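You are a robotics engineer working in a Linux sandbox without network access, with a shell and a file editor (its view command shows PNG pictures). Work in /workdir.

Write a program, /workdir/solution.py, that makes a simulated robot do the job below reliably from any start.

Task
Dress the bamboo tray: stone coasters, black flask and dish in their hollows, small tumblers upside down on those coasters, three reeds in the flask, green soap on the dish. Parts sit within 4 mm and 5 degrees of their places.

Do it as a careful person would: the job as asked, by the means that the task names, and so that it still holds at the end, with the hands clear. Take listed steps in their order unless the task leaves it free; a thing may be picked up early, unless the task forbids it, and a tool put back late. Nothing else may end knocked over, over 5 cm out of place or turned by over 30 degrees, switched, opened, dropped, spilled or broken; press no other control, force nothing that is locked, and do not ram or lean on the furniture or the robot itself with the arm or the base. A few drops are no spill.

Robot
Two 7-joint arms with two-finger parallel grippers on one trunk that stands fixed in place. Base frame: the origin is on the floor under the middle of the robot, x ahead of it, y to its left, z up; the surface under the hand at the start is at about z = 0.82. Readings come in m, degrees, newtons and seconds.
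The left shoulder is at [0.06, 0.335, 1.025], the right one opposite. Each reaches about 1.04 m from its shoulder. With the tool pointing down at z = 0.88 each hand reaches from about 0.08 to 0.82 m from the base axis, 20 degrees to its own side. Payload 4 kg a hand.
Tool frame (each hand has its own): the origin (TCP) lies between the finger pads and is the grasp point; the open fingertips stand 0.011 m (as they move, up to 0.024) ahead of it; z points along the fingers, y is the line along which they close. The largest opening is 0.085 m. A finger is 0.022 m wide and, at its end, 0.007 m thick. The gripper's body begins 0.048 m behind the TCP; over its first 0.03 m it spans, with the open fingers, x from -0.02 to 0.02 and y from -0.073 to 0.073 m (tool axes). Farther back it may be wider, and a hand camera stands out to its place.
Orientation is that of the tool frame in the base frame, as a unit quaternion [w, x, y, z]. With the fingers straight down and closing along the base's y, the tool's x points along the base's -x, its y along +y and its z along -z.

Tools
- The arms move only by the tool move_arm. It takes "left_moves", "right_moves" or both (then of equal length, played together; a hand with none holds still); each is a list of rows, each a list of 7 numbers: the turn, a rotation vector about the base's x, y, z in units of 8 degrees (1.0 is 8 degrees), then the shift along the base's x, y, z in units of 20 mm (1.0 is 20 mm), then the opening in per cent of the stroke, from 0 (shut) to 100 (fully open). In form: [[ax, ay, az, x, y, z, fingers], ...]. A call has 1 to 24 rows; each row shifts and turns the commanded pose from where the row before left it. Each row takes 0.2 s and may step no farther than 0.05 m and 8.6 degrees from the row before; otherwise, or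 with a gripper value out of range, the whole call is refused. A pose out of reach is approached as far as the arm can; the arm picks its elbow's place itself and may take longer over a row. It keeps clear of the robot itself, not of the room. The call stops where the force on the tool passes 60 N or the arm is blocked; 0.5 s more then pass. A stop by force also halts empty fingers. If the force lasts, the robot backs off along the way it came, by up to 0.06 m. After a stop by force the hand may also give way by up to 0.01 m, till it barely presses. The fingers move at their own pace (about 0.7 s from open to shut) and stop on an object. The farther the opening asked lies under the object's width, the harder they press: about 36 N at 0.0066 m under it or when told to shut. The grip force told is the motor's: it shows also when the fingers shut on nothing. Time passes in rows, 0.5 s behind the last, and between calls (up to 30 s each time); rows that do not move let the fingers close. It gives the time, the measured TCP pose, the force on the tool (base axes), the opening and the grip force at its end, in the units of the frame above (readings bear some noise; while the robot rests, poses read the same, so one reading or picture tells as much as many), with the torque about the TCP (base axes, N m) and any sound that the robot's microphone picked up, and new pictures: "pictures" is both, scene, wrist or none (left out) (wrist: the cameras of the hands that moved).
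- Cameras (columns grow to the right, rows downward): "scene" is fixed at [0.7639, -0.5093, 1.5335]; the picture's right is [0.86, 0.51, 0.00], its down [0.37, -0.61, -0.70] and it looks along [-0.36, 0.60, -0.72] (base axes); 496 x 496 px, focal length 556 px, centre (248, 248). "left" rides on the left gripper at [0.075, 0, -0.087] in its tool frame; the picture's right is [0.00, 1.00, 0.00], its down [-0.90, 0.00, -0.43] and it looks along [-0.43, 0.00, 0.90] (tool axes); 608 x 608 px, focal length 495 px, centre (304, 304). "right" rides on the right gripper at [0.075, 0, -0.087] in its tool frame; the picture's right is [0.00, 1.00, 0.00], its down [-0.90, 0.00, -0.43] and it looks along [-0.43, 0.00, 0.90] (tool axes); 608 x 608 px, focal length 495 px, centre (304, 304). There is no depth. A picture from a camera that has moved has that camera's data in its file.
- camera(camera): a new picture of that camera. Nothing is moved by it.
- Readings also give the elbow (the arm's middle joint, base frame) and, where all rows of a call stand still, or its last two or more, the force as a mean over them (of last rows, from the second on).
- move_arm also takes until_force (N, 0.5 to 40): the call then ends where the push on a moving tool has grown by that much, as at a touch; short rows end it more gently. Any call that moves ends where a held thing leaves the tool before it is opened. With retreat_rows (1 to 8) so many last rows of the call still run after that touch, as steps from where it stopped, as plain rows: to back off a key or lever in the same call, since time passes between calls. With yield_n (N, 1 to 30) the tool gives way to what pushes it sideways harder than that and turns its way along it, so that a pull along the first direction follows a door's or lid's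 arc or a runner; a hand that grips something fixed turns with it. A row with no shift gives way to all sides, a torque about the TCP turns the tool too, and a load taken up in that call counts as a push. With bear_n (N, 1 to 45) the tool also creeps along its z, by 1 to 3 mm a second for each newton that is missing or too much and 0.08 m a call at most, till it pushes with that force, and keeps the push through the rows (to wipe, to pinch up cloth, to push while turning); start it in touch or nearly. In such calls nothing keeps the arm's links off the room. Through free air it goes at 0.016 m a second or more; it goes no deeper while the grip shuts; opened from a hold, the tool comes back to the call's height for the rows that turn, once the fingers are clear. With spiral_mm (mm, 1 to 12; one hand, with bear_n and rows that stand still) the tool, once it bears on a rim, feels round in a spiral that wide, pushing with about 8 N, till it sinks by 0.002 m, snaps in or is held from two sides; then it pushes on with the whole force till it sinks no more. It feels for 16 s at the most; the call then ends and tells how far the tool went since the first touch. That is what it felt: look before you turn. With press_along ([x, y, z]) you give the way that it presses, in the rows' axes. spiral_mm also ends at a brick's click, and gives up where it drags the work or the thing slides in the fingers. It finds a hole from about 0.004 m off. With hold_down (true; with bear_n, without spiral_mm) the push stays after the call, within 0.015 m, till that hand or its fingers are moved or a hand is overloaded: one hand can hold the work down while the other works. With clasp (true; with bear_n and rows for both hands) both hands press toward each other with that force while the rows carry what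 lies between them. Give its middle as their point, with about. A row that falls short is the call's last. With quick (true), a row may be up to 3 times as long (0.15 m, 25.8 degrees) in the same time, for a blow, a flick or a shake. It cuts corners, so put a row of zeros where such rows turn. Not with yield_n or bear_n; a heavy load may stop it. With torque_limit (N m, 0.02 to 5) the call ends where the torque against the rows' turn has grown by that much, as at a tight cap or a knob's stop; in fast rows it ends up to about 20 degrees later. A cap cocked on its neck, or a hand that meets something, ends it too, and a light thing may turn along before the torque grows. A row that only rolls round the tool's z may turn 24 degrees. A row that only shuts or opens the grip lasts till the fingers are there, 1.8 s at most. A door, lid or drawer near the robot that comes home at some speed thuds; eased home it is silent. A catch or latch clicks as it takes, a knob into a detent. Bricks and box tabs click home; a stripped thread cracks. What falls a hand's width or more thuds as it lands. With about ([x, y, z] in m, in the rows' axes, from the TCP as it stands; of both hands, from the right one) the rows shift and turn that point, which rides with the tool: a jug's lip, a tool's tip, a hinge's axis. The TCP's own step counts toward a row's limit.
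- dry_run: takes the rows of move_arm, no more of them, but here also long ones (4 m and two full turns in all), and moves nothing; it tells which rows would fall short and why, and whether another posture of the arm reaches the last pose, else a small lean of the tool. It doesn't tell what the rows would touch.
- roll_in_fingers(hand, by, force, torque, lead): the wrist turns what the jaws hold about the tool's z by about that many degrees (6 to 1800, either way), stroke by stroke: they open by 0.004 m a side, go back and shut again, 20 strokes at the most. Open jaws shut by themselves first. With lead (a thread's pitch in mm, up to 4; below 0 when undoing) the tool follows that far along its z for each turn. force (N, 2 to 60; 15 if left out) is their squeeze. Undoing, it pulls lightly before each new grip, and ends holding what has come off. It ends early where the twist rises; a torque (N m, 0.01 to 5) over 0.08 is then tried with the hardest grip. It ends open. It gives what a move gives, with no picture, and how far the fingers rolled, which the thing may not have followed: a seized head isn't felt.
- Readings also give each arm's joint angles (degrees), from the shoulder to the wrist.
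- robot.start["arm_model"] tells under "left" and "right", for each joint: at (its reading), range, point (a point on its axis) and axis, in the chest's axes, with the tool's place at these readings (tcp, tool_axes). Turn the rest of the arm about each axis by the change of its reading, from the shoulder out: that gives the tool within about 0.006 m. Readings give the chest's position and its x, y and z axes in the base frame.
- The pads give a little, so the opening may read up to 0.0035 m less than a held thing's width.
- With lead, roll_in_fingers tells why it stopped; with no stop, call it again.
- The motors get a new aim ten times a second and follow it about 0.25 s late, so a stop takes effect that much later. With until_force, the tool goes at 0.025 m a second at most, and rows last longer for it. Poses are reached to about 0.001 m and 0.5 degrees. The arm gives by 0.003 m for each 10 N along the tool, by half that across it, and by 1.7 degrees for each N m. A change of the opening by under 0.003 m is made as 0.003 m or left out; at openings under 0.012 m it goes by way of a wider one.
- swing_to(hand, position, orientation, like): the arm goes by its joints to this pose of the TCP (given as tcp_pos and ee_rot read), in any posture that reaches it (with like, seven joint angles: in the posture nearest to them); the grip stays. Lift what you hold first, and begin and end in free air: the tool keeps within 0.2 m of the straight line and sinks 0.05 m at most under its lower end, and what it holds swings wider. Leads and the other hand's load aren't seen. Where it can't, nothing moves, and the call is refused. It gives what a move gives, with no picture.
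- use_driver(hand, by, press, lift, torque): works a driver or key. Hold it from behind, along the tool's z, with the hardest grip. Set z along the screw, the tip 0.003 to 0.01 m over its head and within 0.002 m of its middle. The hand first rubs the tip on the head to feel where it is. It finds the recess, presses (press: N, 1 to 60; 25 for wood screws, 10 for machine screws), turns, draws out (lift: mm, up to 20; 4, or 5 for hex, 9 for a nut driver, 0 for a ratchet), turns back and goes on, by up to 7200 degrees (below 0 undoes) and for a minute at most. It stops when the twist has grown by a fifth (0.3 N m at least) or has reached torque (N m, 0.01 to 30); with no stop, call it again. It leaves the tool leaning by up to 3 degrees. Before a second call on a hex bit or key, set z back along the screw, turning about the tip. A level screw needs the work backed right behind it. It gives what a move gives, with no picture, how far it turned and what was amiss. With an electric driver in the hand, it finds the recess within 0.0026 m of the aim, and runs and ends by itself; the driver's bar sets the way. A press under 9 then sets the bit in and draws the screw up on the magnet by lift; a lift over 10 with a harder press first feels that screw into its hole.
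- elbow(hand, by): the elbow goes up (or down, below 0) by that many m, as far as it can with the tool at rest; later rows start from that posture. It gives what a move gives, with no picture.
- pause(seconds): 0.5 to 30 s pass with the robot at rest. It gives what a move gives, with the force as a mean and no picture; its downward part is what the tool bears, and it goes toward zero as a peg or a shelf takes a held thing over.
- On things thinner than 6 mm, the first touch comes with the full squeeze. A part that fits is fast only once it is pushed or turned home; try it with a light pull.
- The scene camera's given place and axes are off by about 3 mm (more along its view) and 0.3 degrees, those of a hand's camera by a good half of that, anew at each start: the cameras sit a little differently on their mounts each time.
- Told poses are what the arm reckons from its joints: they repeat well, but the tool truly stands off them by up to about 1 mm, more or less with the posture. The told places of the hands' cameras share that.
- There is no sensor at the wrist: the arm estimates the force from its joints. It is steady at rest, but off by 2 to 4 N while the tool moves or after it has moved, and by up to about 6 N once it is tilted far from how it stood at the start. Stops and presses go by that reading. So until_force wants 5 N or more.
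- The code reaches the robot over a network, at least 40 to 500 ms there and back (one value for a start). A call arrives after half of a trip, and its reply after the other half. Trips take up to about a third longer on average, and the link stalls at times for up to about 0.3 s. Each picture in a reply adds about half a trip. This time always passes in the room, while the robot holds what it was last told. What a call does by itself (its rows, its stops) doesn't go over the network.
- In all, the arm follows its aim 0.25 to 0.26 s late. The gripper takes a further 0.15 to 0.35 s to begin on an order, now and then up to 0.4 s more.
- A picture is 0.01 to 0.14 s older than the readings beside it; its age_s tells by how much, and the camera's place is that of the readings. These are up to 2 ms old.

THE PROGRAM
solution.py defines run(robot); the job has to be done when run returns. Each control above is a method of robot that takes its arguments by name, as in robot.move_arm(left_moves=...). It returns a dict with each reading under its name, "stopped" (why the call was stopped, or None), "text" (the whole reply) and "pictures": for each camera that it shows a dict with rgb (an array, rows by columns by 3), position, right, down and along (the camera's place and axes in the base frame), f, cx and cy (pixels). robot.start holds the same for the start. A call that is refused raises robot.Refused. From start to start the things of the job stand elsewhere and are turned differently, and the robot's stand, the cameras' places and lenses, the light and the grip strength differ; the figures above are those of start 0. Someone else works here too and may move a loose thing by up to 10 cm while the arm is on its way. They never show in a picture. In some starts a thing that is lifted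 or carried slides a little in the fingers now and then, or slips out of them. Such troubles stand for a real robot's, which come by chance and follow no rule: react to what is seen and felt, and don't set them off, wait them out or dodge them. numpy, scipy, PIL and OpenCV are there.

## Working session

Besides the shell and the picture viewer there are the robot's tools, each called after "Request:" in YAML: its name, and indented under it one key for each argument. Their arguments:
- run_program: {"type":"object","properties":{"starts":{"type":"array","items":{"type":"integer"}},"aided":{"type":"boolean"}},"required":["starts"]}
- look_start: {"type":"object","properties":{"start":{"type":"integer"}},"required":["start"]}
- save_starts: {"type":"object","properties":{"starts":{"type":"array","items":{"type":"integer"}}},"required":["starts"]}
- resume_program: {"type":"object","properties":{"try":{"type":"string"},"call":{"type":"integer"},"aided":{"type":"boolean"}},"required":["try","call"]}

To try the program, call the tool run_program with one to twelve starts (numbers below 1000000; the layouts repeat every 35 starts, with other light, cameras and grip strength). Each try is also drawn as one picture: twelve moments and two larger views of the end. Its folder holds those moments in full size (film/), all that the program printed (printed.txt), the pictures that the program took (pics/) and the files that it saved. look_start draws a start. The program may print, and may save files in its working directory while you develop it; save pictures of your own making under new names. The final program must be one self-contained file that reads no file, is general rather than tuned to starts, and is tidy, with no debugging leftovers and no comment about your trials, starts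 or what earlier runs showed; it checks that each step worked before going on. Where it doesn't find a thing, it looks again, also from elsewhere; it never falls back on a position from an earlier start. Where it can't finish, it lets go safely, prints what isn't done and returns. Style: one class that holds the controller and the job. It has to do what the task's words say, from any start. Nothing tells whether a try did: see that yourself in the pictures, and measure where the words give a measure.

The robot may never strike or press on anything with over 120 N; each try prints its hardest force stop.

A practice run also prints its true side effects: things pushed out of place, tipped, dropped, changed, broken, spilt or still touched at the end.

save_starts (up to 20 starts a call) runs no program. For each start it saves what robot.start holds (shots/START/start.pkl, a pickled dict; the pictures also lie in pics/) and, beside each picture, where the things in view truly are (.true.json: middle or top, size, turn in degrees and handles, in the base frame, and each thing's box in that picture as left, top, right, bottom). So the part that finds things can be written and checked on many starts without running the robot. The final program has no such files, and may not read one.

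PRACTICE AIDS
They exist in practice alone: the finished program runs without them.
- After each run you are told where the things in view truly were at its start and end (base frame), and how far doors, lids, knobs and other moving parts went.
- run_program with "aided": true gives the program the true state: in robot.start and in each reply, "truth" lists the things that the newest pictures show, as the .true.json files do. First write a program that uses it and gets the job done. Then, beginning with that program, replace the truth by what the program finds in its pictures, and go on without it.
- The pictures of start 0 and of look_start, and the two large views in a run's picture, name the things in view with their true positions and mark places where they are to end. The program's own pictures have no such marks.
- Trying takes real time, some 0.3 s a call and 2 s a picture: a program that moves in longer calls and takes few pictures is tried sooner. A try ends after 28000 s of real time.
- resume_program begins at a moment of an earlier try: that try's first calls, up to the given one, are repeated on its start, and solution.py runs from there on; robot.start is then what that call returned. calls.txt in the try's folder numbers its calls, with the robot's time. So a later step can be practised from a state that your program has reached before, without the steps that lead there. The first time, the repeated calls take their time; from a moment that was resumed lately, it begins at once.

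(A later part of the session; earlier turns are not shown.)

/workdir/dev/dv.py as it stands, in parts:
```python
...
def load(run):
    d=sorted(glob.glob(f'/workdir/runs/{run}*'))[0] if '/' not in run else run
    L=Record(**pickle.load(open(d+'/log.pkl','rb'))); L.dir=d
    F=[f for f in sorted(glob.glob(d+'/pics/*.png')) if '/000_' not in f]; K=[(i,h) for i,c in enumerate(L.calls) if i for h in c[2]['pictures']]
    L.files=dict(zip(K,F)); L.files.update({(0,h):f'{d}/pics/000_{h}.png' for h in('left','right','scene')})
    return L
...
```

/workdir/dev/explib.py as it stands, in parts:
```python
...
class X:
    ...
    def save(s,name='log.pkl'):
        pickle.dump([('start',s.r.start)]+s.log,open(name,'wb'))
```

Request:
run_program:
  starts: [236,237,238,239,240,241,242,243,244,245,246,247]
  aided: false

```text
start 236: the program ran to its end; ended at 654 s after 278 calls; force stops 0; side effects: none; picture: runs/027_start236/film.png
truly, at the start (base frame, m): bamboo tray middle [0.685, 0.05, 0.827], turned -90.0 degrees; stone coaster middle [0.679, 0.322, 0.825], turned 174.0 degrees; small tumbler middle [0.451, 0.224, 0.859], turned -70.0 degrees; stone coaster middle [0.544, 0.004, 0.825], turned -119.0 degrees; small tumbler middle [0.469, 0.136, 0.859], turned 75.0 degrees; scent flask middle [0.501, -0.211, 0.855], turned 88.0 degrees; thick reed middle [0.596, -0.08, 0.911], turned -93.0 degrees; thick reed middle [0.595, -0.112, 0.911], turned -93.0 degrees; thick reed middle [0.593, -0.144, 0.911], turned -93.0 degrees; small dish middle [0.516, -0.108, 0.827], turned 165.0 degrees; soap cake middle [0.434, 0.012, 0.828], turned -100.0 degrees; reed stand middle [0.597, -0.114, 0.837], turned -93.0 degrees
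truly, at the end (base frame, m): bamboo tray middle [0.685, 0.05, 0.827], turned -90.0 degrees; stone coaster middle [0.685, 0.176, 0.836], turned 159.0 degrees; small tumbler middle [0.685, 0.092, 0.881], turned 85.0 degrees; stone coaster middle [0.684, 0.091, 0.836], turned -89.0 degrees; small tumbler middle [0.685, 0.175, 0.881], turned -45.0 degrees; scent flask middle [0.685, 0.007, 0.866], turned 90.0 degrees; thick reed middle [0.686, 0.028, 0.931], turned -150.0 degrees; thick reed middle [0.685, -0.013, 0.931], turned -104.0 degrees; thick reed middle [0.685, 0.007, 0.931], turned -150.0 degrees; small dish middle [0.685, -0.076, 0.838], turned -90.0 degrees; soap cake middle [0.685, -0.076, 0.851], turned -161.0 degrees; drinking glass middle [0.633, -0.492, 0.864], turned -83.0 degrees
truly, parts that move: hair dryer switch slides from 0 (shut) to 16 (open) mm: -0 at the start, -0 to -0 on the way, -0 at the end; bamboo box drawer slides from 0 (shut) to 150 (open) mm: 0 at the start, 0 to 0 on the way, 0 at the end
The tray is dressed.

start 237: the program ran to its end; ended at 579 s after 254 calls; force stops 0; side effects: none; picture: runs/027_start237/film.png
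truly, at the start (base frame, m): bamboo tray middle [0.735, 0.1, 0.827], turned -90.0 degrees; stone coaster middle [0.648, 0.346, 0.825], turned 48.0 degrees; small tumbler middle [0.543, 0.263, 0.859], turned -90.0 degrees; stone coaster middle [0.628, 0.243, 0.825], turned 16.0 degrees; small tumbler middle [0.528, 0.164, 0.859], turned -113.0 degrees; scent flask middle [0.634, 0.138, 0.855], turned -26.0 degrees; thick reed middle [0.611, 0.018, 0.911], turned -89.0 degrees; thick reed middle [0.612, -0.014, 0.911], turned -89.0 degrees; thick reed middle [0.613, -0.046, 0.911], turned -89.0 degrees; small dish middle [0.519, -0.007, 0.827], turned -56.0 degrees; soap cake middle [0.714, -0.189, 0.828], turned 6.0 degrees; reed stand middle [0.614, -0.015, 0.837], turned -89.0 degrees; hair dryer middle [0.886, 0.395, 0.857], turned -90.0 degrees
truly, at the end (base frame, m): bamboo tray middle [0.735, 0.1, 0.827], turned -90.0 degrees; stone coaster middle [0.736, 0.142, 0.836], turned 32.0 degrees; small tumbler middle [0.735, 0.226, 0.881], turned 114.0 degrees; stone coaster middle [0.736, 0.226, 0.836], turned 60.0 degrees; small tumbler middle [0.736, 0.142, 0.881], turned 111.0 degrees; scent flask middle [0.736, 0.058, 0.866], turned -90.0 degrees; thick reed middle [0.736, 0.058, 0.931], turned -14.0 degrees; thick reed middle [0.735, 0.078, 0.931], turned -43.0 degrees; thick reed middle [0.736, 0.037, 0.931], turned -59.0 degrees; small dish middle [0.735, -0.026, 0.838], turned -90.0 degrees; soap cake middle [0.736, -0.026, 0.851], turned -9.0 degrees
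truly, parts that move: hair dryer switch slides from 0 (shut) to 16 (open) mm: -0 at the start, -0 to -0 on the way, -0 at the end
The tray is dressed.

start 238: the program ran to its end; ended at 594 s after 240 calls; force stops 0; side effects: none; picture: runs/027_start238/film.png
truly, at the start (base frame, m): bamboo tray middle [0.785, -0.05, 0.827], turned -90.0 degrees; stone coaster middle [0.731, 0.215, 0.825], turned -3.0 degrees; small tumbler middle [0.58, 0.122, 0.859], turned 4.0 degrees; stone coaster middle [0.676, 0.047, 0.825], turned 123.0 degrees; small tumbler middle [0.57, -0.046, 0.859], turned -122.0 degrees; scent flask middle [0.728, -0.307, 0.855], turned -30.0 degrees; thick reed middle [0.655, -0.175, 0.911], turned -83.0 degrees; thick reed middle [0.659, -0.207, 0.911], turned -83.0 degrees; thick reed middle [0.663, -0.239, 0.911], turned -83.0 degrees; small dish middle [0.556, -0.231, 0.827], turned -2.0 degrees; soap cake middle [0.561, -0.14, 0.828], turned 57.0 degrees; reed stand middle [0.661, -0.209, 0.837], turned -83.0 degrees
truly, at the end (base frame, m): bamboo tray middle [0.785, -0.05, 0.827], turned -90.0 degrees; stone coaster middle [0.785, -0.009, 0.836], turned -3.0 degrees; small tumbler middle [0.785, 0.076, 0.881], turned 26.0 degrees; stone coaster middle [0.785, 0.076, 0.836], turned 93.0 degrees; small tumbler middle [0.785, -0.008, 0.881], turned 78.0 degrees; scent flask middle [0.785, -0.092, 0.866], turned -90.0 degrees; thick reed middle [0.785, -0.112, 0.931], turned -60.0 degrees; thick reed middle [0.787, -0.072, 0.931], turned -168.0 degrees; thick reed middle [0.785, -0.092, 0.931], turned -119.0 degrees; small dish middle [0.785, -0.176, 0.838], turned -90.0 degrees; soap cake middle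 [0.785, -0.176, 0.851], turned 22.0 degrees
truly, parts that move: bamboo box drawer slides from 0 (shut) to 150 (open) mm: 0 at the start, 0 to 0 on the way, 0 at the end
The tray is dressed.

start 239: the program ran to its end; ended at 574 s after 242 calls; force stops 0; side effects: none; picture: runs/027_start239/film.png
truly, at the start (base frame, m): bamboo tray middle [0.682, -0.016, 0.827], turned -90.0 degrees; stone coaster middle [0.478, 0.147, 0.825], turned 9.0 degrees; small tumbler middle [0.566, 0.28, 0.859], turned -145.0 degrees; stone coaster middle [0.576, 0.11, 0.825], turned -75.0 degrees; small tumbler middle [0.459, -0.001, 0.859], turned -156.0 degrees; scent flask middle [0.547, -0.009, 0.855], turned -13.0 degrees; thick reed middle [0.587, -0.086, 0.911], turned -102.0 degrees; thick reed middle [0.58, -0.117, 0.911], turned -102.0 degrees; thick reed middle [0.574, -0.149, 0.911], turned -102.0 degrees; small dish middle [0.476, -0.208, 0.827], turned 9.0 degrees; soap cake middle [0.697, -0.263, 0.828], turned 7.0 degrees; reed stand middle [0.582, -0.12, 0.837], turned -102.0 degrees; drinking glass middle [0.633, -0.542, 0.864], turned -83.0 degrees; paper coaster middle [0.815, -0.152, 0.82], turned -111.0 degrees
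truly, at the end (base frame, m): bamboo tray middle [0.682, -0.016, 0.827], turned -90.0 degrees; stone coaster middle [0.683, 0.025, 0.836], turned 24.0 degrees; small tumbler middle [0.682, 0.11, 0.881], turned 130.0 degrees; stone coaster middle [0.682, 0.111, 0.836], turned -90.0 degrees; small tumbler middle [0.682, 0.026, 0.881], turned 126.0 degrees; scent flask middle [0.683, -0.059, 0.866], turned 90.0 degrees; thick reed middle [0.682, -0.059, 0.931], turned -179.0 degrees; thick reed middle [0.683, -0.079, 0.931], turned -104.0 degrees; thick reed middle [0.682, -0.038, 0.931], turned -90.0 degrees; small dish middle [0.683, -0.143, 0.838], turned 91.0 degrees; soap cake middle [0.683, -0.143, 0.851], turned 66.0 degrees; drinking glass middle [0.633, -0.542, 0.864], turned -83.0 degrees
truly, parts that move: hair dryer switch slides from 0 (shut) to 16 (open) mm: -0 at the start, -0 to -0 on the way, -0 at the end
The tray is dressed.

start 240: the program ran to its end; ended at 565 s after 244 calls; force stops 0; side effects: none; picture: runs/027_start240/film.png
truly, at the start (base frame, m): bamboo tray middle [0.735, -0.1, 0.827], turned -90.0 degrees; stone coaster middle [0.547, 0.042, 0.825], turned -88.0 degrees; small tumbler middle [0.611, 0.211, 0.859], turned -144.0 degrees; stone coaster middle [0.608, -0.114, 0.825], turned 154.0 degrees; small tumbler middle [0.519, -0.144, 0.859], turned 95.0 degrees; scent flask middle [0.523, -0.368, 0.855], turned -19.0 degrees; thick reed middle [0.637, -0.21, 0.911], turned -95.0 degrees; thick reed middle [0.635, -0.242, 0.911], turned -95.0 degrees; thick reed middle [0.632, -0.273, 0.911], turned -95.0 degrees; small dish middle [0.542, -0.272, 0.827], turned -94.0 degrees; soap cake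 middle [0.679, -0.399, 0.828], turned 108.0 degrees; reed stand middle [0.636, -0.243, 0.837], turned -95.0 degrees
truly, at the end (base frame, m): bamboo tray middle [0.735, -0.1, 0.827], turned -90.0 degrees; stone coaster middle [0.737, 0.026, 0.836], turned -44.0 degrees; small tumbler middle [0.735, 0.026, 0.881], turned 144.0 degrees; stone coaster middle [0.736, -0.058, 0.836], turned -162.0 degrees; small tumbler middle [0.735, -0.058, 0.881], turned -110.0 degrees; scent flask middle [0.735, -0.142, 0.866], turned -90.0 degrees; thick reed middle [0.735, -0.161, 0.931], turned -61.0 degrees; thick reed middle [0.735, -0.121, 0.931], turned -135.0 degrees; thick reed middle [0.735, -0.142, 0.931], turned -150.0 degrees; small dish middle [0.735, -0.226, 0.838], turned -90.0 degrees; soap cake middle [0.737, -0.225, 0.851], turned 107.0 degrees; drinking glass middle [0.683, -0.642, 0.864], turned -83.0 degrees
The tray is dressed.

start 241: the program ran to its end; ended at 602 s after 281 calls; force stops 0; side effects: none; picture: runs/027_start241/film.png
truly, at the start (base frame, m): bamboo tray middle [0.685, -0.1, 0.827], turned -90.0 degrees; stone coaster middle [0.661, 0.147, 0.825], turned -48.0 degrees; small tumbler middle [0.499, 0.053, 0.859], turned -40.0 degrees; stone coaster middle [0.489, -0.073, 0.825], turned -100.0 degrees; small tumbler middle [0.663, -0.366, 0.859], turned 159.0 degrees; scent flask middle [0.585, -0.112, 0.855], turned -116.0 degrees; thick reed middle [0.572, -0.239, 0.911], turned -107.0 degrees; thick reed middle [0.562, -0.27, 0.911], turned -107.0 degrees; thick reed middle [0.553, -0.3, 0.911], turned -107.0 degrees; small dish middle [0.463, -0.225, 0.827], turned -133.0 degrees; soap cake middle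 [0.503, -0.365, 0.828], turned 178.0 degrees; reed stand middle [0.564, -0.272, 0.837], turned -107.0 degrees
truly, at the end (base frame, m): bamboo tray middle [0.685, -0.1, 0.827], turned -90.0 degrees; stone coaster middle [0.685, 0.025, 0.836], turned -48.0 degrees; small tumbler middle [0.685, 0.026, 0.881], turned 24.0 degrees; stone coaster middle [0.686, -0.059, 0.836], turned -38.0 degrees; small tumbler middle [0.685, -0.058, 0.881], turned 172.0 degrees; scent flask middle [0.685, -0.143, 0.866], turned -90.0 degrees; thick reed middle [0.685, -0.142, 0.931], turned -150.0 degrees; thick reed middle [0.686, -0.163, 0.931], turned -105.0 degrees; thick reed middle [0.686, -0.122, 0.931], turned -16.0 degrees; small dish middle [0.686, -0.227, 0.838], turned -90.0 degrees; soap cake middle [0.687, -0.226, 0.851], turned 163.0 degrees; drinking glass middle [0.633, -0.642, 0.864], turned -83.0 degrees
truly, parts that move: hair dryer switch slides from 0 (shut) to 16 (open) mm: -0 at the start, -0 to -0 on the way, -0 at the end
The tray is dressed.

start 242: the program ran to its end; ended at 649 s after 298 calls; force stops 0; side effects: none; picture: runs/027_start242/film.png
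truly, at the start (base frame, m): bamboo tray middle [0.772, -0.053, 0.827], turned -92.0 degrees; stone coaster middle [0.656, 0.308, 0.825], turned 11.0 degrees; small tumbler middle [0.563, 0.101, 0.859], turned -97.0 degrees; stone coaster middle [0.663, 0.21, 0.825], turned -34.0 degrees; small tumbler middle [0.588, 0.012, 0.859], turned 102.0 degrees; scent flask middle [0.66, -0.075, 0.855], turned -76.0 degrees; thick reed middle [0.668, -0.137, 0.911], turned -91.0 degrees; thick reed middle [0.668, -0.169, 0.911], turned -91.0 degrees; thick reed middle [0.667, -0.201, 0.911], turned -91.0 degrees; small dish middle [0.579, -0.257, 0.827], turned 59.0 degrees; soap cake middle [0.746, -0.326, 0.828], turned 179.0 degrees; reed stand middle [0.67, -0.17, 0.837], turned -91.0 degrees
truly, at the end (base frame, m): bamboo tray middle [0.772, -0.053, 0.827], turned -92.0 degrees; stone coaster middle [0.773, -0.012, 0.836], turned 23.0 degrees; small tumbler middle [0.773, -0.012, 0.881], turned 154.0 degrees; stone coaster middle [0.777, 0.073, 0.836], turned -20.0 degrees; small tumbler middle [0.777, 0.073, 0.881], turned -45.0 degrees; scent flask middle [0.77, -0.095, 0.866], turned -92.0 degrees; thick reed middle [0.77, -0.095, 0.931], turned -152.0 degrees; thick reed middle [0.771, -0.075, 0.931], turned -17.0 degrees; thick reed middle [0.769, -0.116, 0.931], turned -62.0 degrees; small dish middle [0.767, -0.179, 0.838], turned 88.0 degrees; soap cake middle [0.767, -0.179, 0.851], turned 177.0 degrees
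The tray is dressed.

start 243: the program ran to its end; ended at 731 s after 273 calls; force stops 0; side effects: none; picture: runs/027_start243/film.png
truly, at the start (base frame, m): bamboo tray middle [0.785, -0.05, 0.827], turned -90.0 degrees; stone coaster middle [0.755, 0.19, 0.825], turned -17.0 degrees; small tumbler middle [0.657, 0.277, 0.859], turned 139.0 degrees; stone coaster middle [0.643, 0.059, 0.825], turned 141.0 degrees; small tumbler middle [0.563, -0.055, 0.859], turned 40.0 degrees; scent flask middle [0.66, -0.109, 0.855], turned 9.0 degrees; thick reed middle [0.661, -0.169, 0.911], turned -90.0 degrees; thick reed middle [0.661, -0.201, 0.911], turned -90.0 degrees; thick reed middle [0.661, -0.233, 0.911], turned -90.0 degrees; small dish middle [0.574, -0.227, 0.827], turned 15.0 degrees; soap cake middle [0.684, -0.352, 0.828], turned -157.0 degrees; reed stand middle [0.663, -0.202, 0.837], turned -90.0 degrees
truly, at the end (base frame, m): bamboo tray middle [0.785, -0.05, 0.827], turned -90.0 degrees; stone coaster middle [0.784, 0.076, 0.836], turned -61.0 degrees; small tumbler middle [0.785, 0.076, 0.881], turned -65.0 degrees; stone coaster middle [0.785, -0.008, 0.836], turned -172.0 degrees; small tumbler middle [0.785, -0.008, 0.881], turned -10.0 degrees; scent flask middle [0.785, -0.093, 0.866], turned 90.0 degrees; thick reed middle [0.784, -0.093, 0.931], turned -30.0 degrees; thick reed middle [0.784, -0.113, 0.931], turned -135.0 degrees; thick reed middle [0.786, -0.073, 0.931], turned -76.0 degrees; small dish middle [0.785, -0.175, 0.838], turned 90.0 degrees; soap cake middle [0.787, -0.175, 0.851], turned -157.0 degrees
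truly, parts that move: hair dryer switch slides from 0 (shut) to 16 (open) mm: -0 at the start, -0 to -0 on the way, -0 at the end; bamboo box drawer slides from 0 (shut) to 150 (open) mm: 0 at the start, 0 to 0 on the way, 0 at the end
The tray is dressed.

start 244: the program ran to its end; ended at 769 s after 303 calls; force stops 0; side effects: none; picture: runs/027_start244/film.png
truly, at the start (base frame, m): bamboo tray middle [0.725, -0.152, 0.827], turned 90.0 degrees; stone coaster middle [0.726, 0.164, 0.825], turned -90.0 degrees; small tumbler middle [0.526, 0.054, 0.859], turned 16.0 degrees; stone coaster middle [0.617, -0.074, 0.825], turned -100.0 degrees; small tumbler middle [0.558, -0.307, 0.859], turned -81.0 degrees; scent flask middle [0.528, -0.057, 0.855], turned 60.0 degrees; thick reed middle [0.625, -0.211, 0.911], turned -90.0 degrees; thick reed middle [0.625, -0.243, 0.911], turned -90.0 degrees; thick reed middle [0.625, -0.275, 0.911], turned -90.0 degrees; small dish middle [0.524, -0.183, 0.827], turned -176.0 degrees; soap cake middle [0.59, 0.213, 0.828], turned 16.0 degrees; reed stand middle [0.627, -0.245, 0.837], turned -90.0 degrees
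truly, at the end (base frame, m): bamboo tray middle [0.725, -0.152, 0.827], turned 90.0 degrees; stone coaster middle [0.726, -0.194, 0.836], turned 177.0 degrees; small tumbler middle [0.726, -0.194, 0.881], turned 30.0 degrees; stone coaster middle [0.726, -0.278, 0.836], turned -87.0 degrees; small tumbler middle [0.725, -0.278, 0.881], turned 36.0 degrees; scent flask middle [0.725, -0.109, 0.866], turned 90.0 degrees; thick reed middle [0.724, -0.109, 0.931], turned -164.0 degrees; thick reed middle [0.724, -0.13, 0.931], turned -137.0 degrees; thick reed middle [0.724, -0.089, 0.931], turned -55.0 degrees; small dish middle [0.725, -0.026, 0.838], turned -89.0 degrees; soap cake middle [0.725, -0.027, 0.851], turned -42.0 degrees; drinking glass middle [0.683, -0.642, 0.864], turned -83.0 degrees
truly, parts that move: hair dryer switch slides from 0 (shut) to 16 (open) mm: -0 at the start, -0 to -0 on the way, -0 at the end; top supply drawer slides from 0 (shut) to 360 (open) mm: 0 at the start, 0 to 0 on the way, 0 at the end
The tray is dressed.

start 245: the program ran to its end; ended at 843 s after 333 calls; force stops 0; side effects: none; picture: runs/027_start245/film.png
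truly, at the start (base frame, m): bamboo tray middle [0.633, 0.066, 0.827], turned -91.0 degrees; stone coaster middle [0.436, 0.251, 0.825], turned -154.0 degrees; small tumbler middle [0.558, 0.298, 0.859], turned 80.0 degrees; stone coaster middle [0.515, 0.134, 0.825], turned -101.0 degrees; small tumbler middle [0.394, 0.046, 0.859], turned 103.0 degrees; scent flask middle [0.503, 0.023, 0.855], turned -69.0 degrees; thick reed middle [0.518, -0.083, 0.911], turned -95.0 degrees; thick reed middle [0.515, -0.115, 0.911], turned -95.0 degrees; thick reed middle [0.512, -0.147, 0.911], turned -95.0 degrees; small dish middle [0.422, -0.083, 0.827], turned -81.0 degrees; soap cake middle [0.499, -0.259, 0.828], turned 176.0 degrees; reed stand middle [0.517, -0.117, 0.837], turned -95.0 degrees; drinking glass middle [0.583, -0.492, 0.864], turned -83.0 degrees
truly, at the end (base frame, m): bamboo tray middle [0.633, 0.066, 0.827], turned -91.0 degrees; stone coaster middle [0.634, 0.108, 0.836], turned -170.0 degrees; small tumbler middle [0.634, 0.192, 0.881], turned -82.0 degrees; stone coaster middle [0.634, 0.191, 0.836], turned -72.0 degrees; small tumbler middle [0.634, 0.108, 0.881], turned -162.0 degrees; scent flask middle [0.632, 0.023, 0.866], turned -91.0 degrees; thick reed middle [0.632, 0.024, 0.931], turned -59.0 degrees; thick reed middle [0.633, 0.044, 0.931], turned -91.0 degrees; thick reed middle [0.631, 0.003, 0.931], turned -46.0 degrees; small dish middle [0.63, -0.06, 0.838], turned -91.0 degrees; soap cake middle [0.63, -0.06, 0.851], turned -76.0 degrees; drinking glass middle [0.583, -0.492, 0.864], turned -83.0 degrees
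truly, parts that move: hair dryer switch slides from 0 (shut) to 16 (open) mm: -0 at the start, -0 to -0 on the way, -0 at the end; bamboo box drawer slides from 0 (shut) to 150 (open) mm: 0 at the start, 0 to 0 on the way, 0 at the end
The tray is dressed.

start 246: the program ran to its end; ended at 607 s after 273 calls; force stops 0; side effects: none; picture: runs/027_start246/film.png
truly, at the start (base frame, m): bamboo tray middle [0.774, -0.041, 0.827], turned -91.0 degrees; stone coaster middle [0.673, 0.105, 0.825], turned -90.0 degrees; small tumbler middle [0.595, 0.1, 0.859], turned 97.0 degrees; stone coaster middle [0.636, 0.011, 0.825], turned -83.0 degrees; small tumbler middle [0.61, 0.189, 0.859], turned -88.0 degrees; scent flask middle [0.66, -0.091, 0.855], turned -75.0 degrees; thick reed middle [0.666, -0.161, 0.911], turned -85.0 degrees; thick reed middle [0.669, -0.192, 0.911], turned -85.0 degrees; thick reed middle [0.671, -0.224, 0.911], turned -85.0 degrees; small dish middle [0.584, -0.171, 0.827], turned -99.0 degrees; soap cake middle [0.574, -0.274, 0.828], turned 158.0 degrees; reed stand middle [0.671, -0.194, 0.837], turned -85.0 degrees
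truly, at the end (base frame, m): bamboo tray middle [0.774, -0.041, 0.827], turned -91.0 degrees; stone coaster middle [0.778, 0.085, 0.836], turned -107.0 degrees; small tumbler middle [0.778, 0.085, 0.881], turned -68.0 degrees; stone coaster middle [0.775, 0.001, 0.836], turned -99.0 degrees; small tumbler middle [0.775, 0.001, 0.881], turned 72.0 degrees; scent flask middle [0.773, -0.083, 0.866], turned -91.0 degrees; thick reed middle [0.773, -0.084, 0.931], turned -18.0 degrees; thick reed middle [0.774, -0.063, 0.931], turned -16.0 degrees; thick reed middle [0.773, -0.104, 0.931], turned -60.0 degrees; small dish middle [0.771, -0.166, 0.838], turned -92.0 degrees; soap cake middle [0.77, -0.167, 0.851], turned -120.0 degrees
The tray is dressed.

start 247: the program ran to its end; ended at 759 s after 282 calls; force stops 0; side effects: none; picture: runs/027_start247/film.png
truly, at the start (base frame, m): bamboo tray middle [0.797, -0.105, 0.827], turned 87.0 degrees; stone coaster middle [0.594, 0.189, 0.825], turned -3.0 degrees; small tumbler middle [0.566, 0.105, 0.859], turned -71.0 degrees; stone coaster middle [0.736, 0.184, 0.825], turned -22.0 degrees; small tumbler middle [0.56, -0.025, 0.859], turned -144.0 degrees; scent flask middle [0.644, -0.044, 0.855], turned 112.0 degrees; thick reed middle [0.668, -0.141, 0.911], turned -96.0 degrees; thick reed middle [0.665, -0.173, 0.911], turned -96.0 degrees; thick reed middle [0.661, -0.205, 0.911], turned -96.0 degrees; small dish middle [0.572, -0.164, 0.827], turned 4.0 degrees; soap cake middle [0.692, 0.039, 0.828], turned -4.0 degrees; reed stand middle [0.666, -0.175, 0.837], turned -96.0 degrees
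truly, at the end (base frame, m): bamboo tray middle [0.797, -0.105, 0.827], turned 87.0 degrees; stone coaster middle [0.796, -0.147, 0.836], turned 26.0 degrees; small tumbler middle [0.795, -0.147, 0.881], turned 33.0 degrees; stone coaster middle [0.792, -0.231, 0.836], turned 6.0 degrees; small tumbler middle [0.792, -0.231, 0.881], turned 81.0 degrees; scent flask middle [0.8, -0.063, 0.866], turned 87.0 degrees; thick reed middle [0.8, -0.062, 0.931], turned -63.0 degrees; thick reed middle [0.801, -0.043, 0.931], turned -18.0 degrees; thick reed middle [0.798, -0.083, 0.931], turned -46.0 degrees; small dish middle [0.803, 0.021, 0.838], turned -92.0 degrees; soap cake middle [0.804, 0.021, 0.851], turned 23.0 degrees
truly, parts that move: hair dryer switch slides from 0 (shut) to 16 (open) mm: -0 at the start, -0 to -0 on the way, -0 at the end
The tray is dressed.
```

```bash
cd /workdir/runs && cmp 027_start236/solution.py ../solution.py && ls 027_start236 027_start236/film && head -c 700 027_start245/calls.txt; echo; for d in 027_start*; do echo $d $(grep -ci "left the tool" $d/calls.txt) $(grep -ci "thud\|crash\|heard" $d/calls.txt); done; python - <<'E'
from PIL import Image
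print(Image.open('/workdir/runs/027_start245/film.png').size)
E
```

```text
027_start236:
calls.txt
film
film.png
pics
printed.txt
solution.py

027_start236/film:
00_0s.png
01_26s.png
02_82s.png
03_108s.png
04_137s.png
05_172s.png
06_203s.png
07_268s.png
08_340s.png
09_426s.png
10_534s.png
11_654s.png
1 8.0 s swing_to
2 15.7 s swing_to
3 17.0 s move_arm
4 17.9 s move_arm
5 21.0 s move_arm
6 21.9 s move_arm
7 24.1 s move_arm
8 25.0 s move_arm
9 28.1 s move_arm
10 29.0 s move_arm
11 32.5 s move_arm
12 33.8 s move_arm
13 34.7 s move_arm
14 37.7 s move_arm
15 38.6 s move_arm
16 40.9 s move_arm
17 41.8 s move_arm
18 44.8 s move_arm
19 45.7 s move_arm
20 49.2 s move_arm
21 84.0 s move_arm
22 87.4 s move_arm
23 94.7 s swing_to
24 98.0 s move_arm
25 98.9 s move_arm
26 102.9 s move_arm
27 103.8 s move_arm
28 106.3 s move_arm
29 107.2 s move_arm
30 109.5 s move_arm
31 110.4 s move_arm
32 114.4 s move_arm
33 115.2 s move_arm
34 118.4 s move_arm
35 119.3 s move_arm
36 125.6 s move_arm
37 126.5 s move
027_start236 0 0
027_start237 0 0
027_start238 0 0
027_start239 0 0
027_start240 0 0
027_start241 0 0
027_start242 0 0
027_start243 0 0
027_start244 0 0
027_start245 0 0
027_start246 0 0
027_start247 0 0
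(1280, 1000)
```

View /workdir/runs/027_start245/film.png

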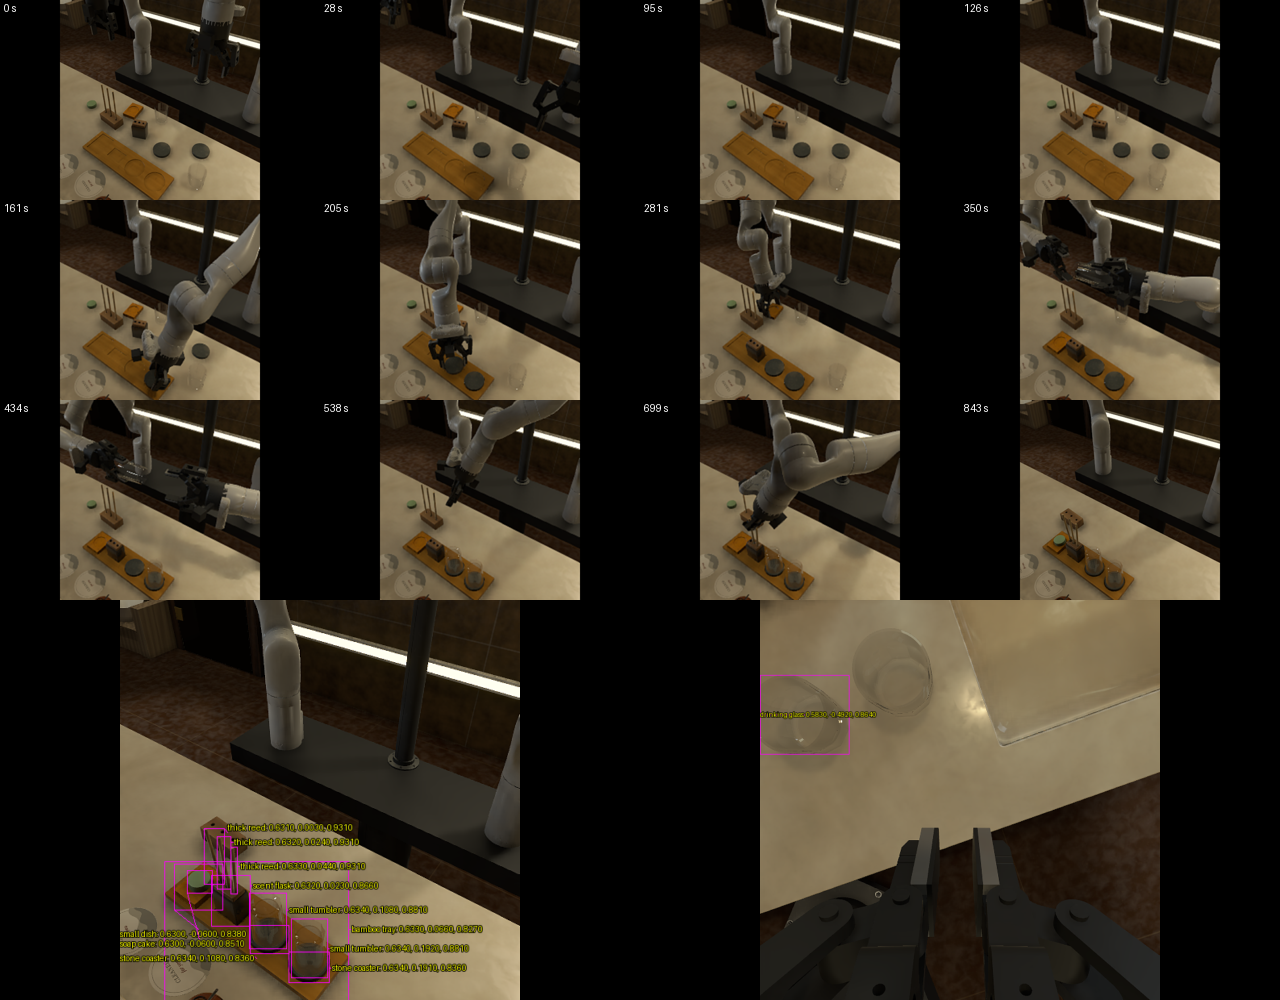

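```bash
cd /workdir/runs && ls 027_start245/pics | head -6; cat 027_start245/pics/$(ls 027_start245/pics | grep json | grep -v true | sed -n 30p) | head -c 600; echo; python - <<'E'
import glob,json,numpy as np,os
from PIL import Image,ImageDraw
from scipy.spatial.transform import Rotation
M=np.eye(4);M[:3,3]=(0.075,0,-0.087);M[:3,:3]=Rotation.from_euler("zy",(90,-25.475),degrees=True).as_matrix()
tiles=[]
for d in sorted(glob.glob('027_start*')):
    P=sorted(p for p in glob.glob(d+'/pics/*.png') if 'scene' not in p)
    looks=[]
    for p in P:
        j=json.load(open(p[:-4]+'.json')); j=j.get('camera',j) if isinstance(j.get('camera'),dict) else j
        if 'position' not in j: continue
        C=np.eye(4);C[:3,3]=j['position'];C[:3,:3]=np.c_[j['right'],j['down'],j['along']]
        T=C@np.linalg.inv(M); lean=np.degrees(np.arccos(-T[2,2]))
        if abs(lean-28)<.8: looks.append((os.path.basename(p)[:-4],round(T[2,3],2)))
    print(d[-3:],len(P),' '.join('%s@%.2f'%(n[:3]+n[4],z) for n,z in looks[8:]))
    for p in P[-2:]:
        im=Image.open(p).convert('RGB').crop((60,20,548,440)).resize((260,224)); ImageDraw.Draw(im).text((3,3),d[-3:],fill='red'); tiles.append(im)
S=Image.new('RGB',(260*6,224*4))
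for i,t in enumerate(tiles): S.paste(t,(260*(i%6),224*(i//6)))
S.save('/tmp/ends.png')
E
```

```text
000_left.json
000_left.png
000_right.json
000_right.png
000_scene.json
000_scene.png
{"position": [0.6903, 0.0252, 1.0784], "right": [-0.0167, -0.9999, 0.0067], "down": [-0.9634, 0.0178, 0.2675], "along": [-0.2676, -0.0019, -0.9635], "f": 494.8, "cx": 304.0, "cy": 304.0, "age_s": 0.03}
236 80 031l@0.98 034l@0.98 036l@1.00 119r@1.10 121r@1.10 124r@0.98 126r@0.98 317r@1.09 319r@1.09
237 72 031r@1.02 255r@1.10 286r@0.94 290l@1.09 292l@1.09
238 71 242r@1.10 278r@1.09 280r@1.09
239 71 246l@1.10 279r@1.09 281r@1.09
240 71 246r@1.10 280r@1.09 282r@1.09
241 80 317r@0.95 319r@1.09 322r@1.09
242 87 030l@1.00 032l@1.00 306r@1.10 338r@1.09 340r@1.09
243 74 031r@0.98 034r@0.99 036r@1.00 253r@1.10 255r@1.09 262r@1.09 315r@1.09 317r@1.09
244 95 030r@1.02 033r@0.98 035r@0.98 038r@1.00 047r@0.98 049r@0.98 052r@0.98 055r@1.10 057r@1.10 060r@0.98 072r@1.10 074r@1.10 077r@0.98 079r@0.98 112r@1.10 114r@1.10 117r@0.98 119r@1.02 344r@1.09 346r@1.09
245 101 034r@1.02 037r@0.98 039r@0.99 042r@0.98 044r@1.00 047r@1.00 232l@1.10 234l@1.10 236l@0.98 238l@0.98 240l@0.98 242l@0.98 245l@0.98 247l@0.99 249l@0.99 251l@0.99 253l@1.16 255l@1.16 257l@1.16 260l@1.16 263r@1.16 265r@1.16 267r@1.16 269r@1.16 273r@1.05 275r@1.05 375l@1.09 377l@1.09
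246 77 206r@1.10 208r@1.10 210r@1.05 213r@1.05 215r@1.06 217r@1.03 312r@1.09 314r@1.09
247 80 031l@1.00 033l@1.00 181l@1.00 183l@1.00 185l@1.00 187l@1.10 189l@1.10 192l@1.00 323r@1.09 325r@1.09<stdin>:13: RuntimeWarning: invalid value encountered in arccos
```

View /tmp/ends.png

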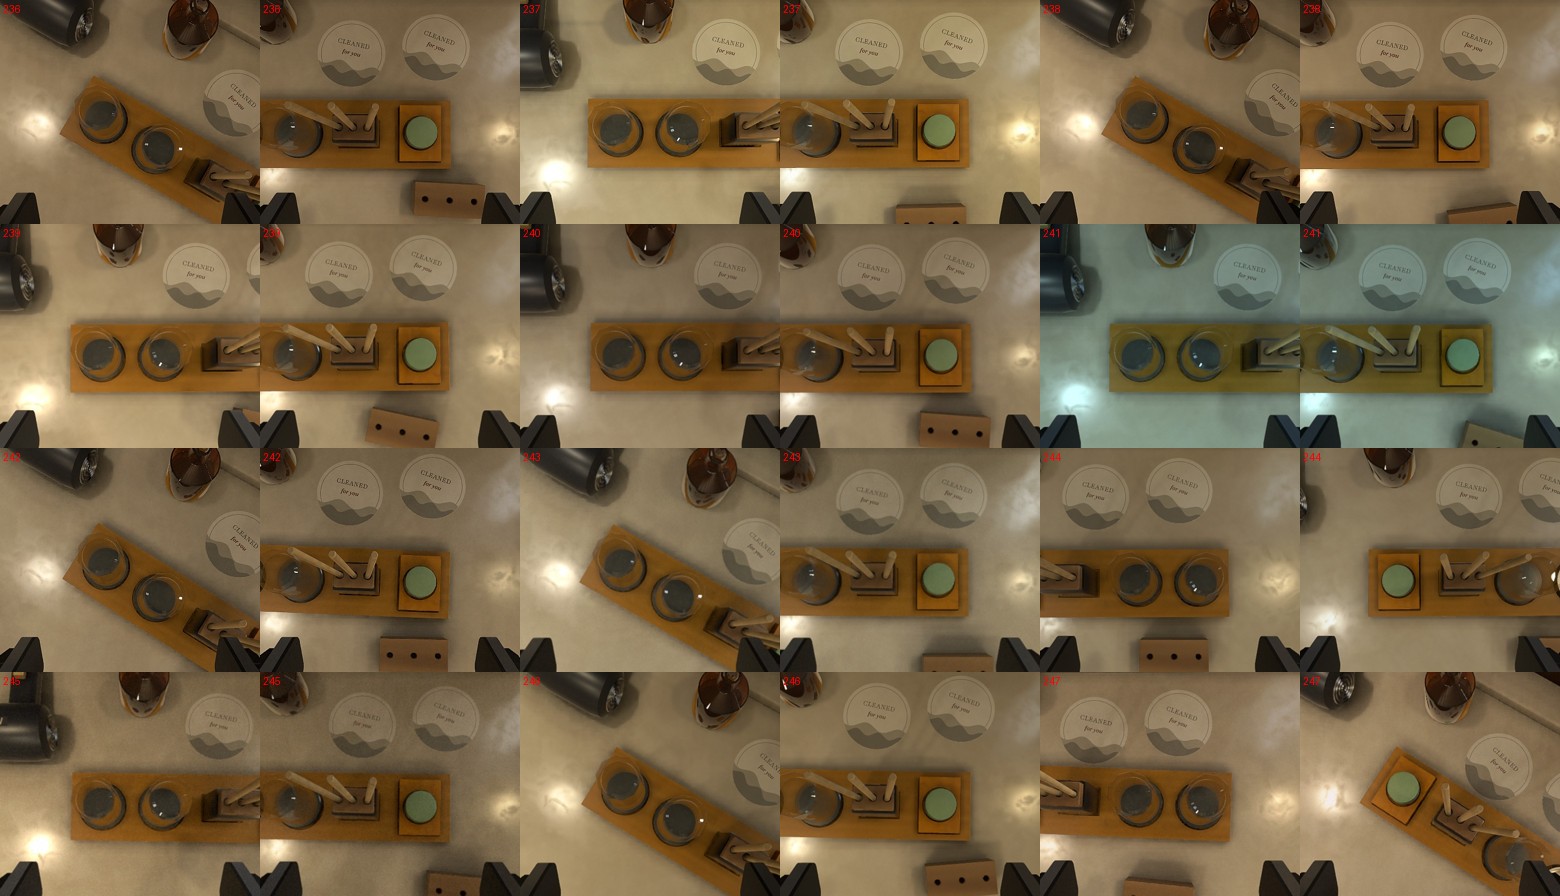

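```bash
cd /workdir/runs && python - <<'E'
from PIL import Image,ImageDraw
import glob,os
rows=[('236',108,127),('244',38,58),('244',64,80),('244',100,120),('245',222,240),('245',272,290),('246',196,218),('247',172,193)]
S=Image.new('RGB',(220*7,200*len(rows)))
for r,(s,a,b) in enumerate(rows):
    P=[p for p in sorted(glob.glob(f'027_start{s}/pics/*.png')) if a<=int(os.path.basename(p)[:3])<=b][:7]
    for c,p in enumerate(P):
        im=Image.open(p).convert('RGB').crop((40,60,568,540)).resize((220,200)); ImageDraw.Draw(im).text((3,3),s+' '+os.path.basename(p)[:5],fill='red'); S.paste(im,(220*c,200*r))
S.save('/tmp/events.png')
E
```

```text
(no output)
```

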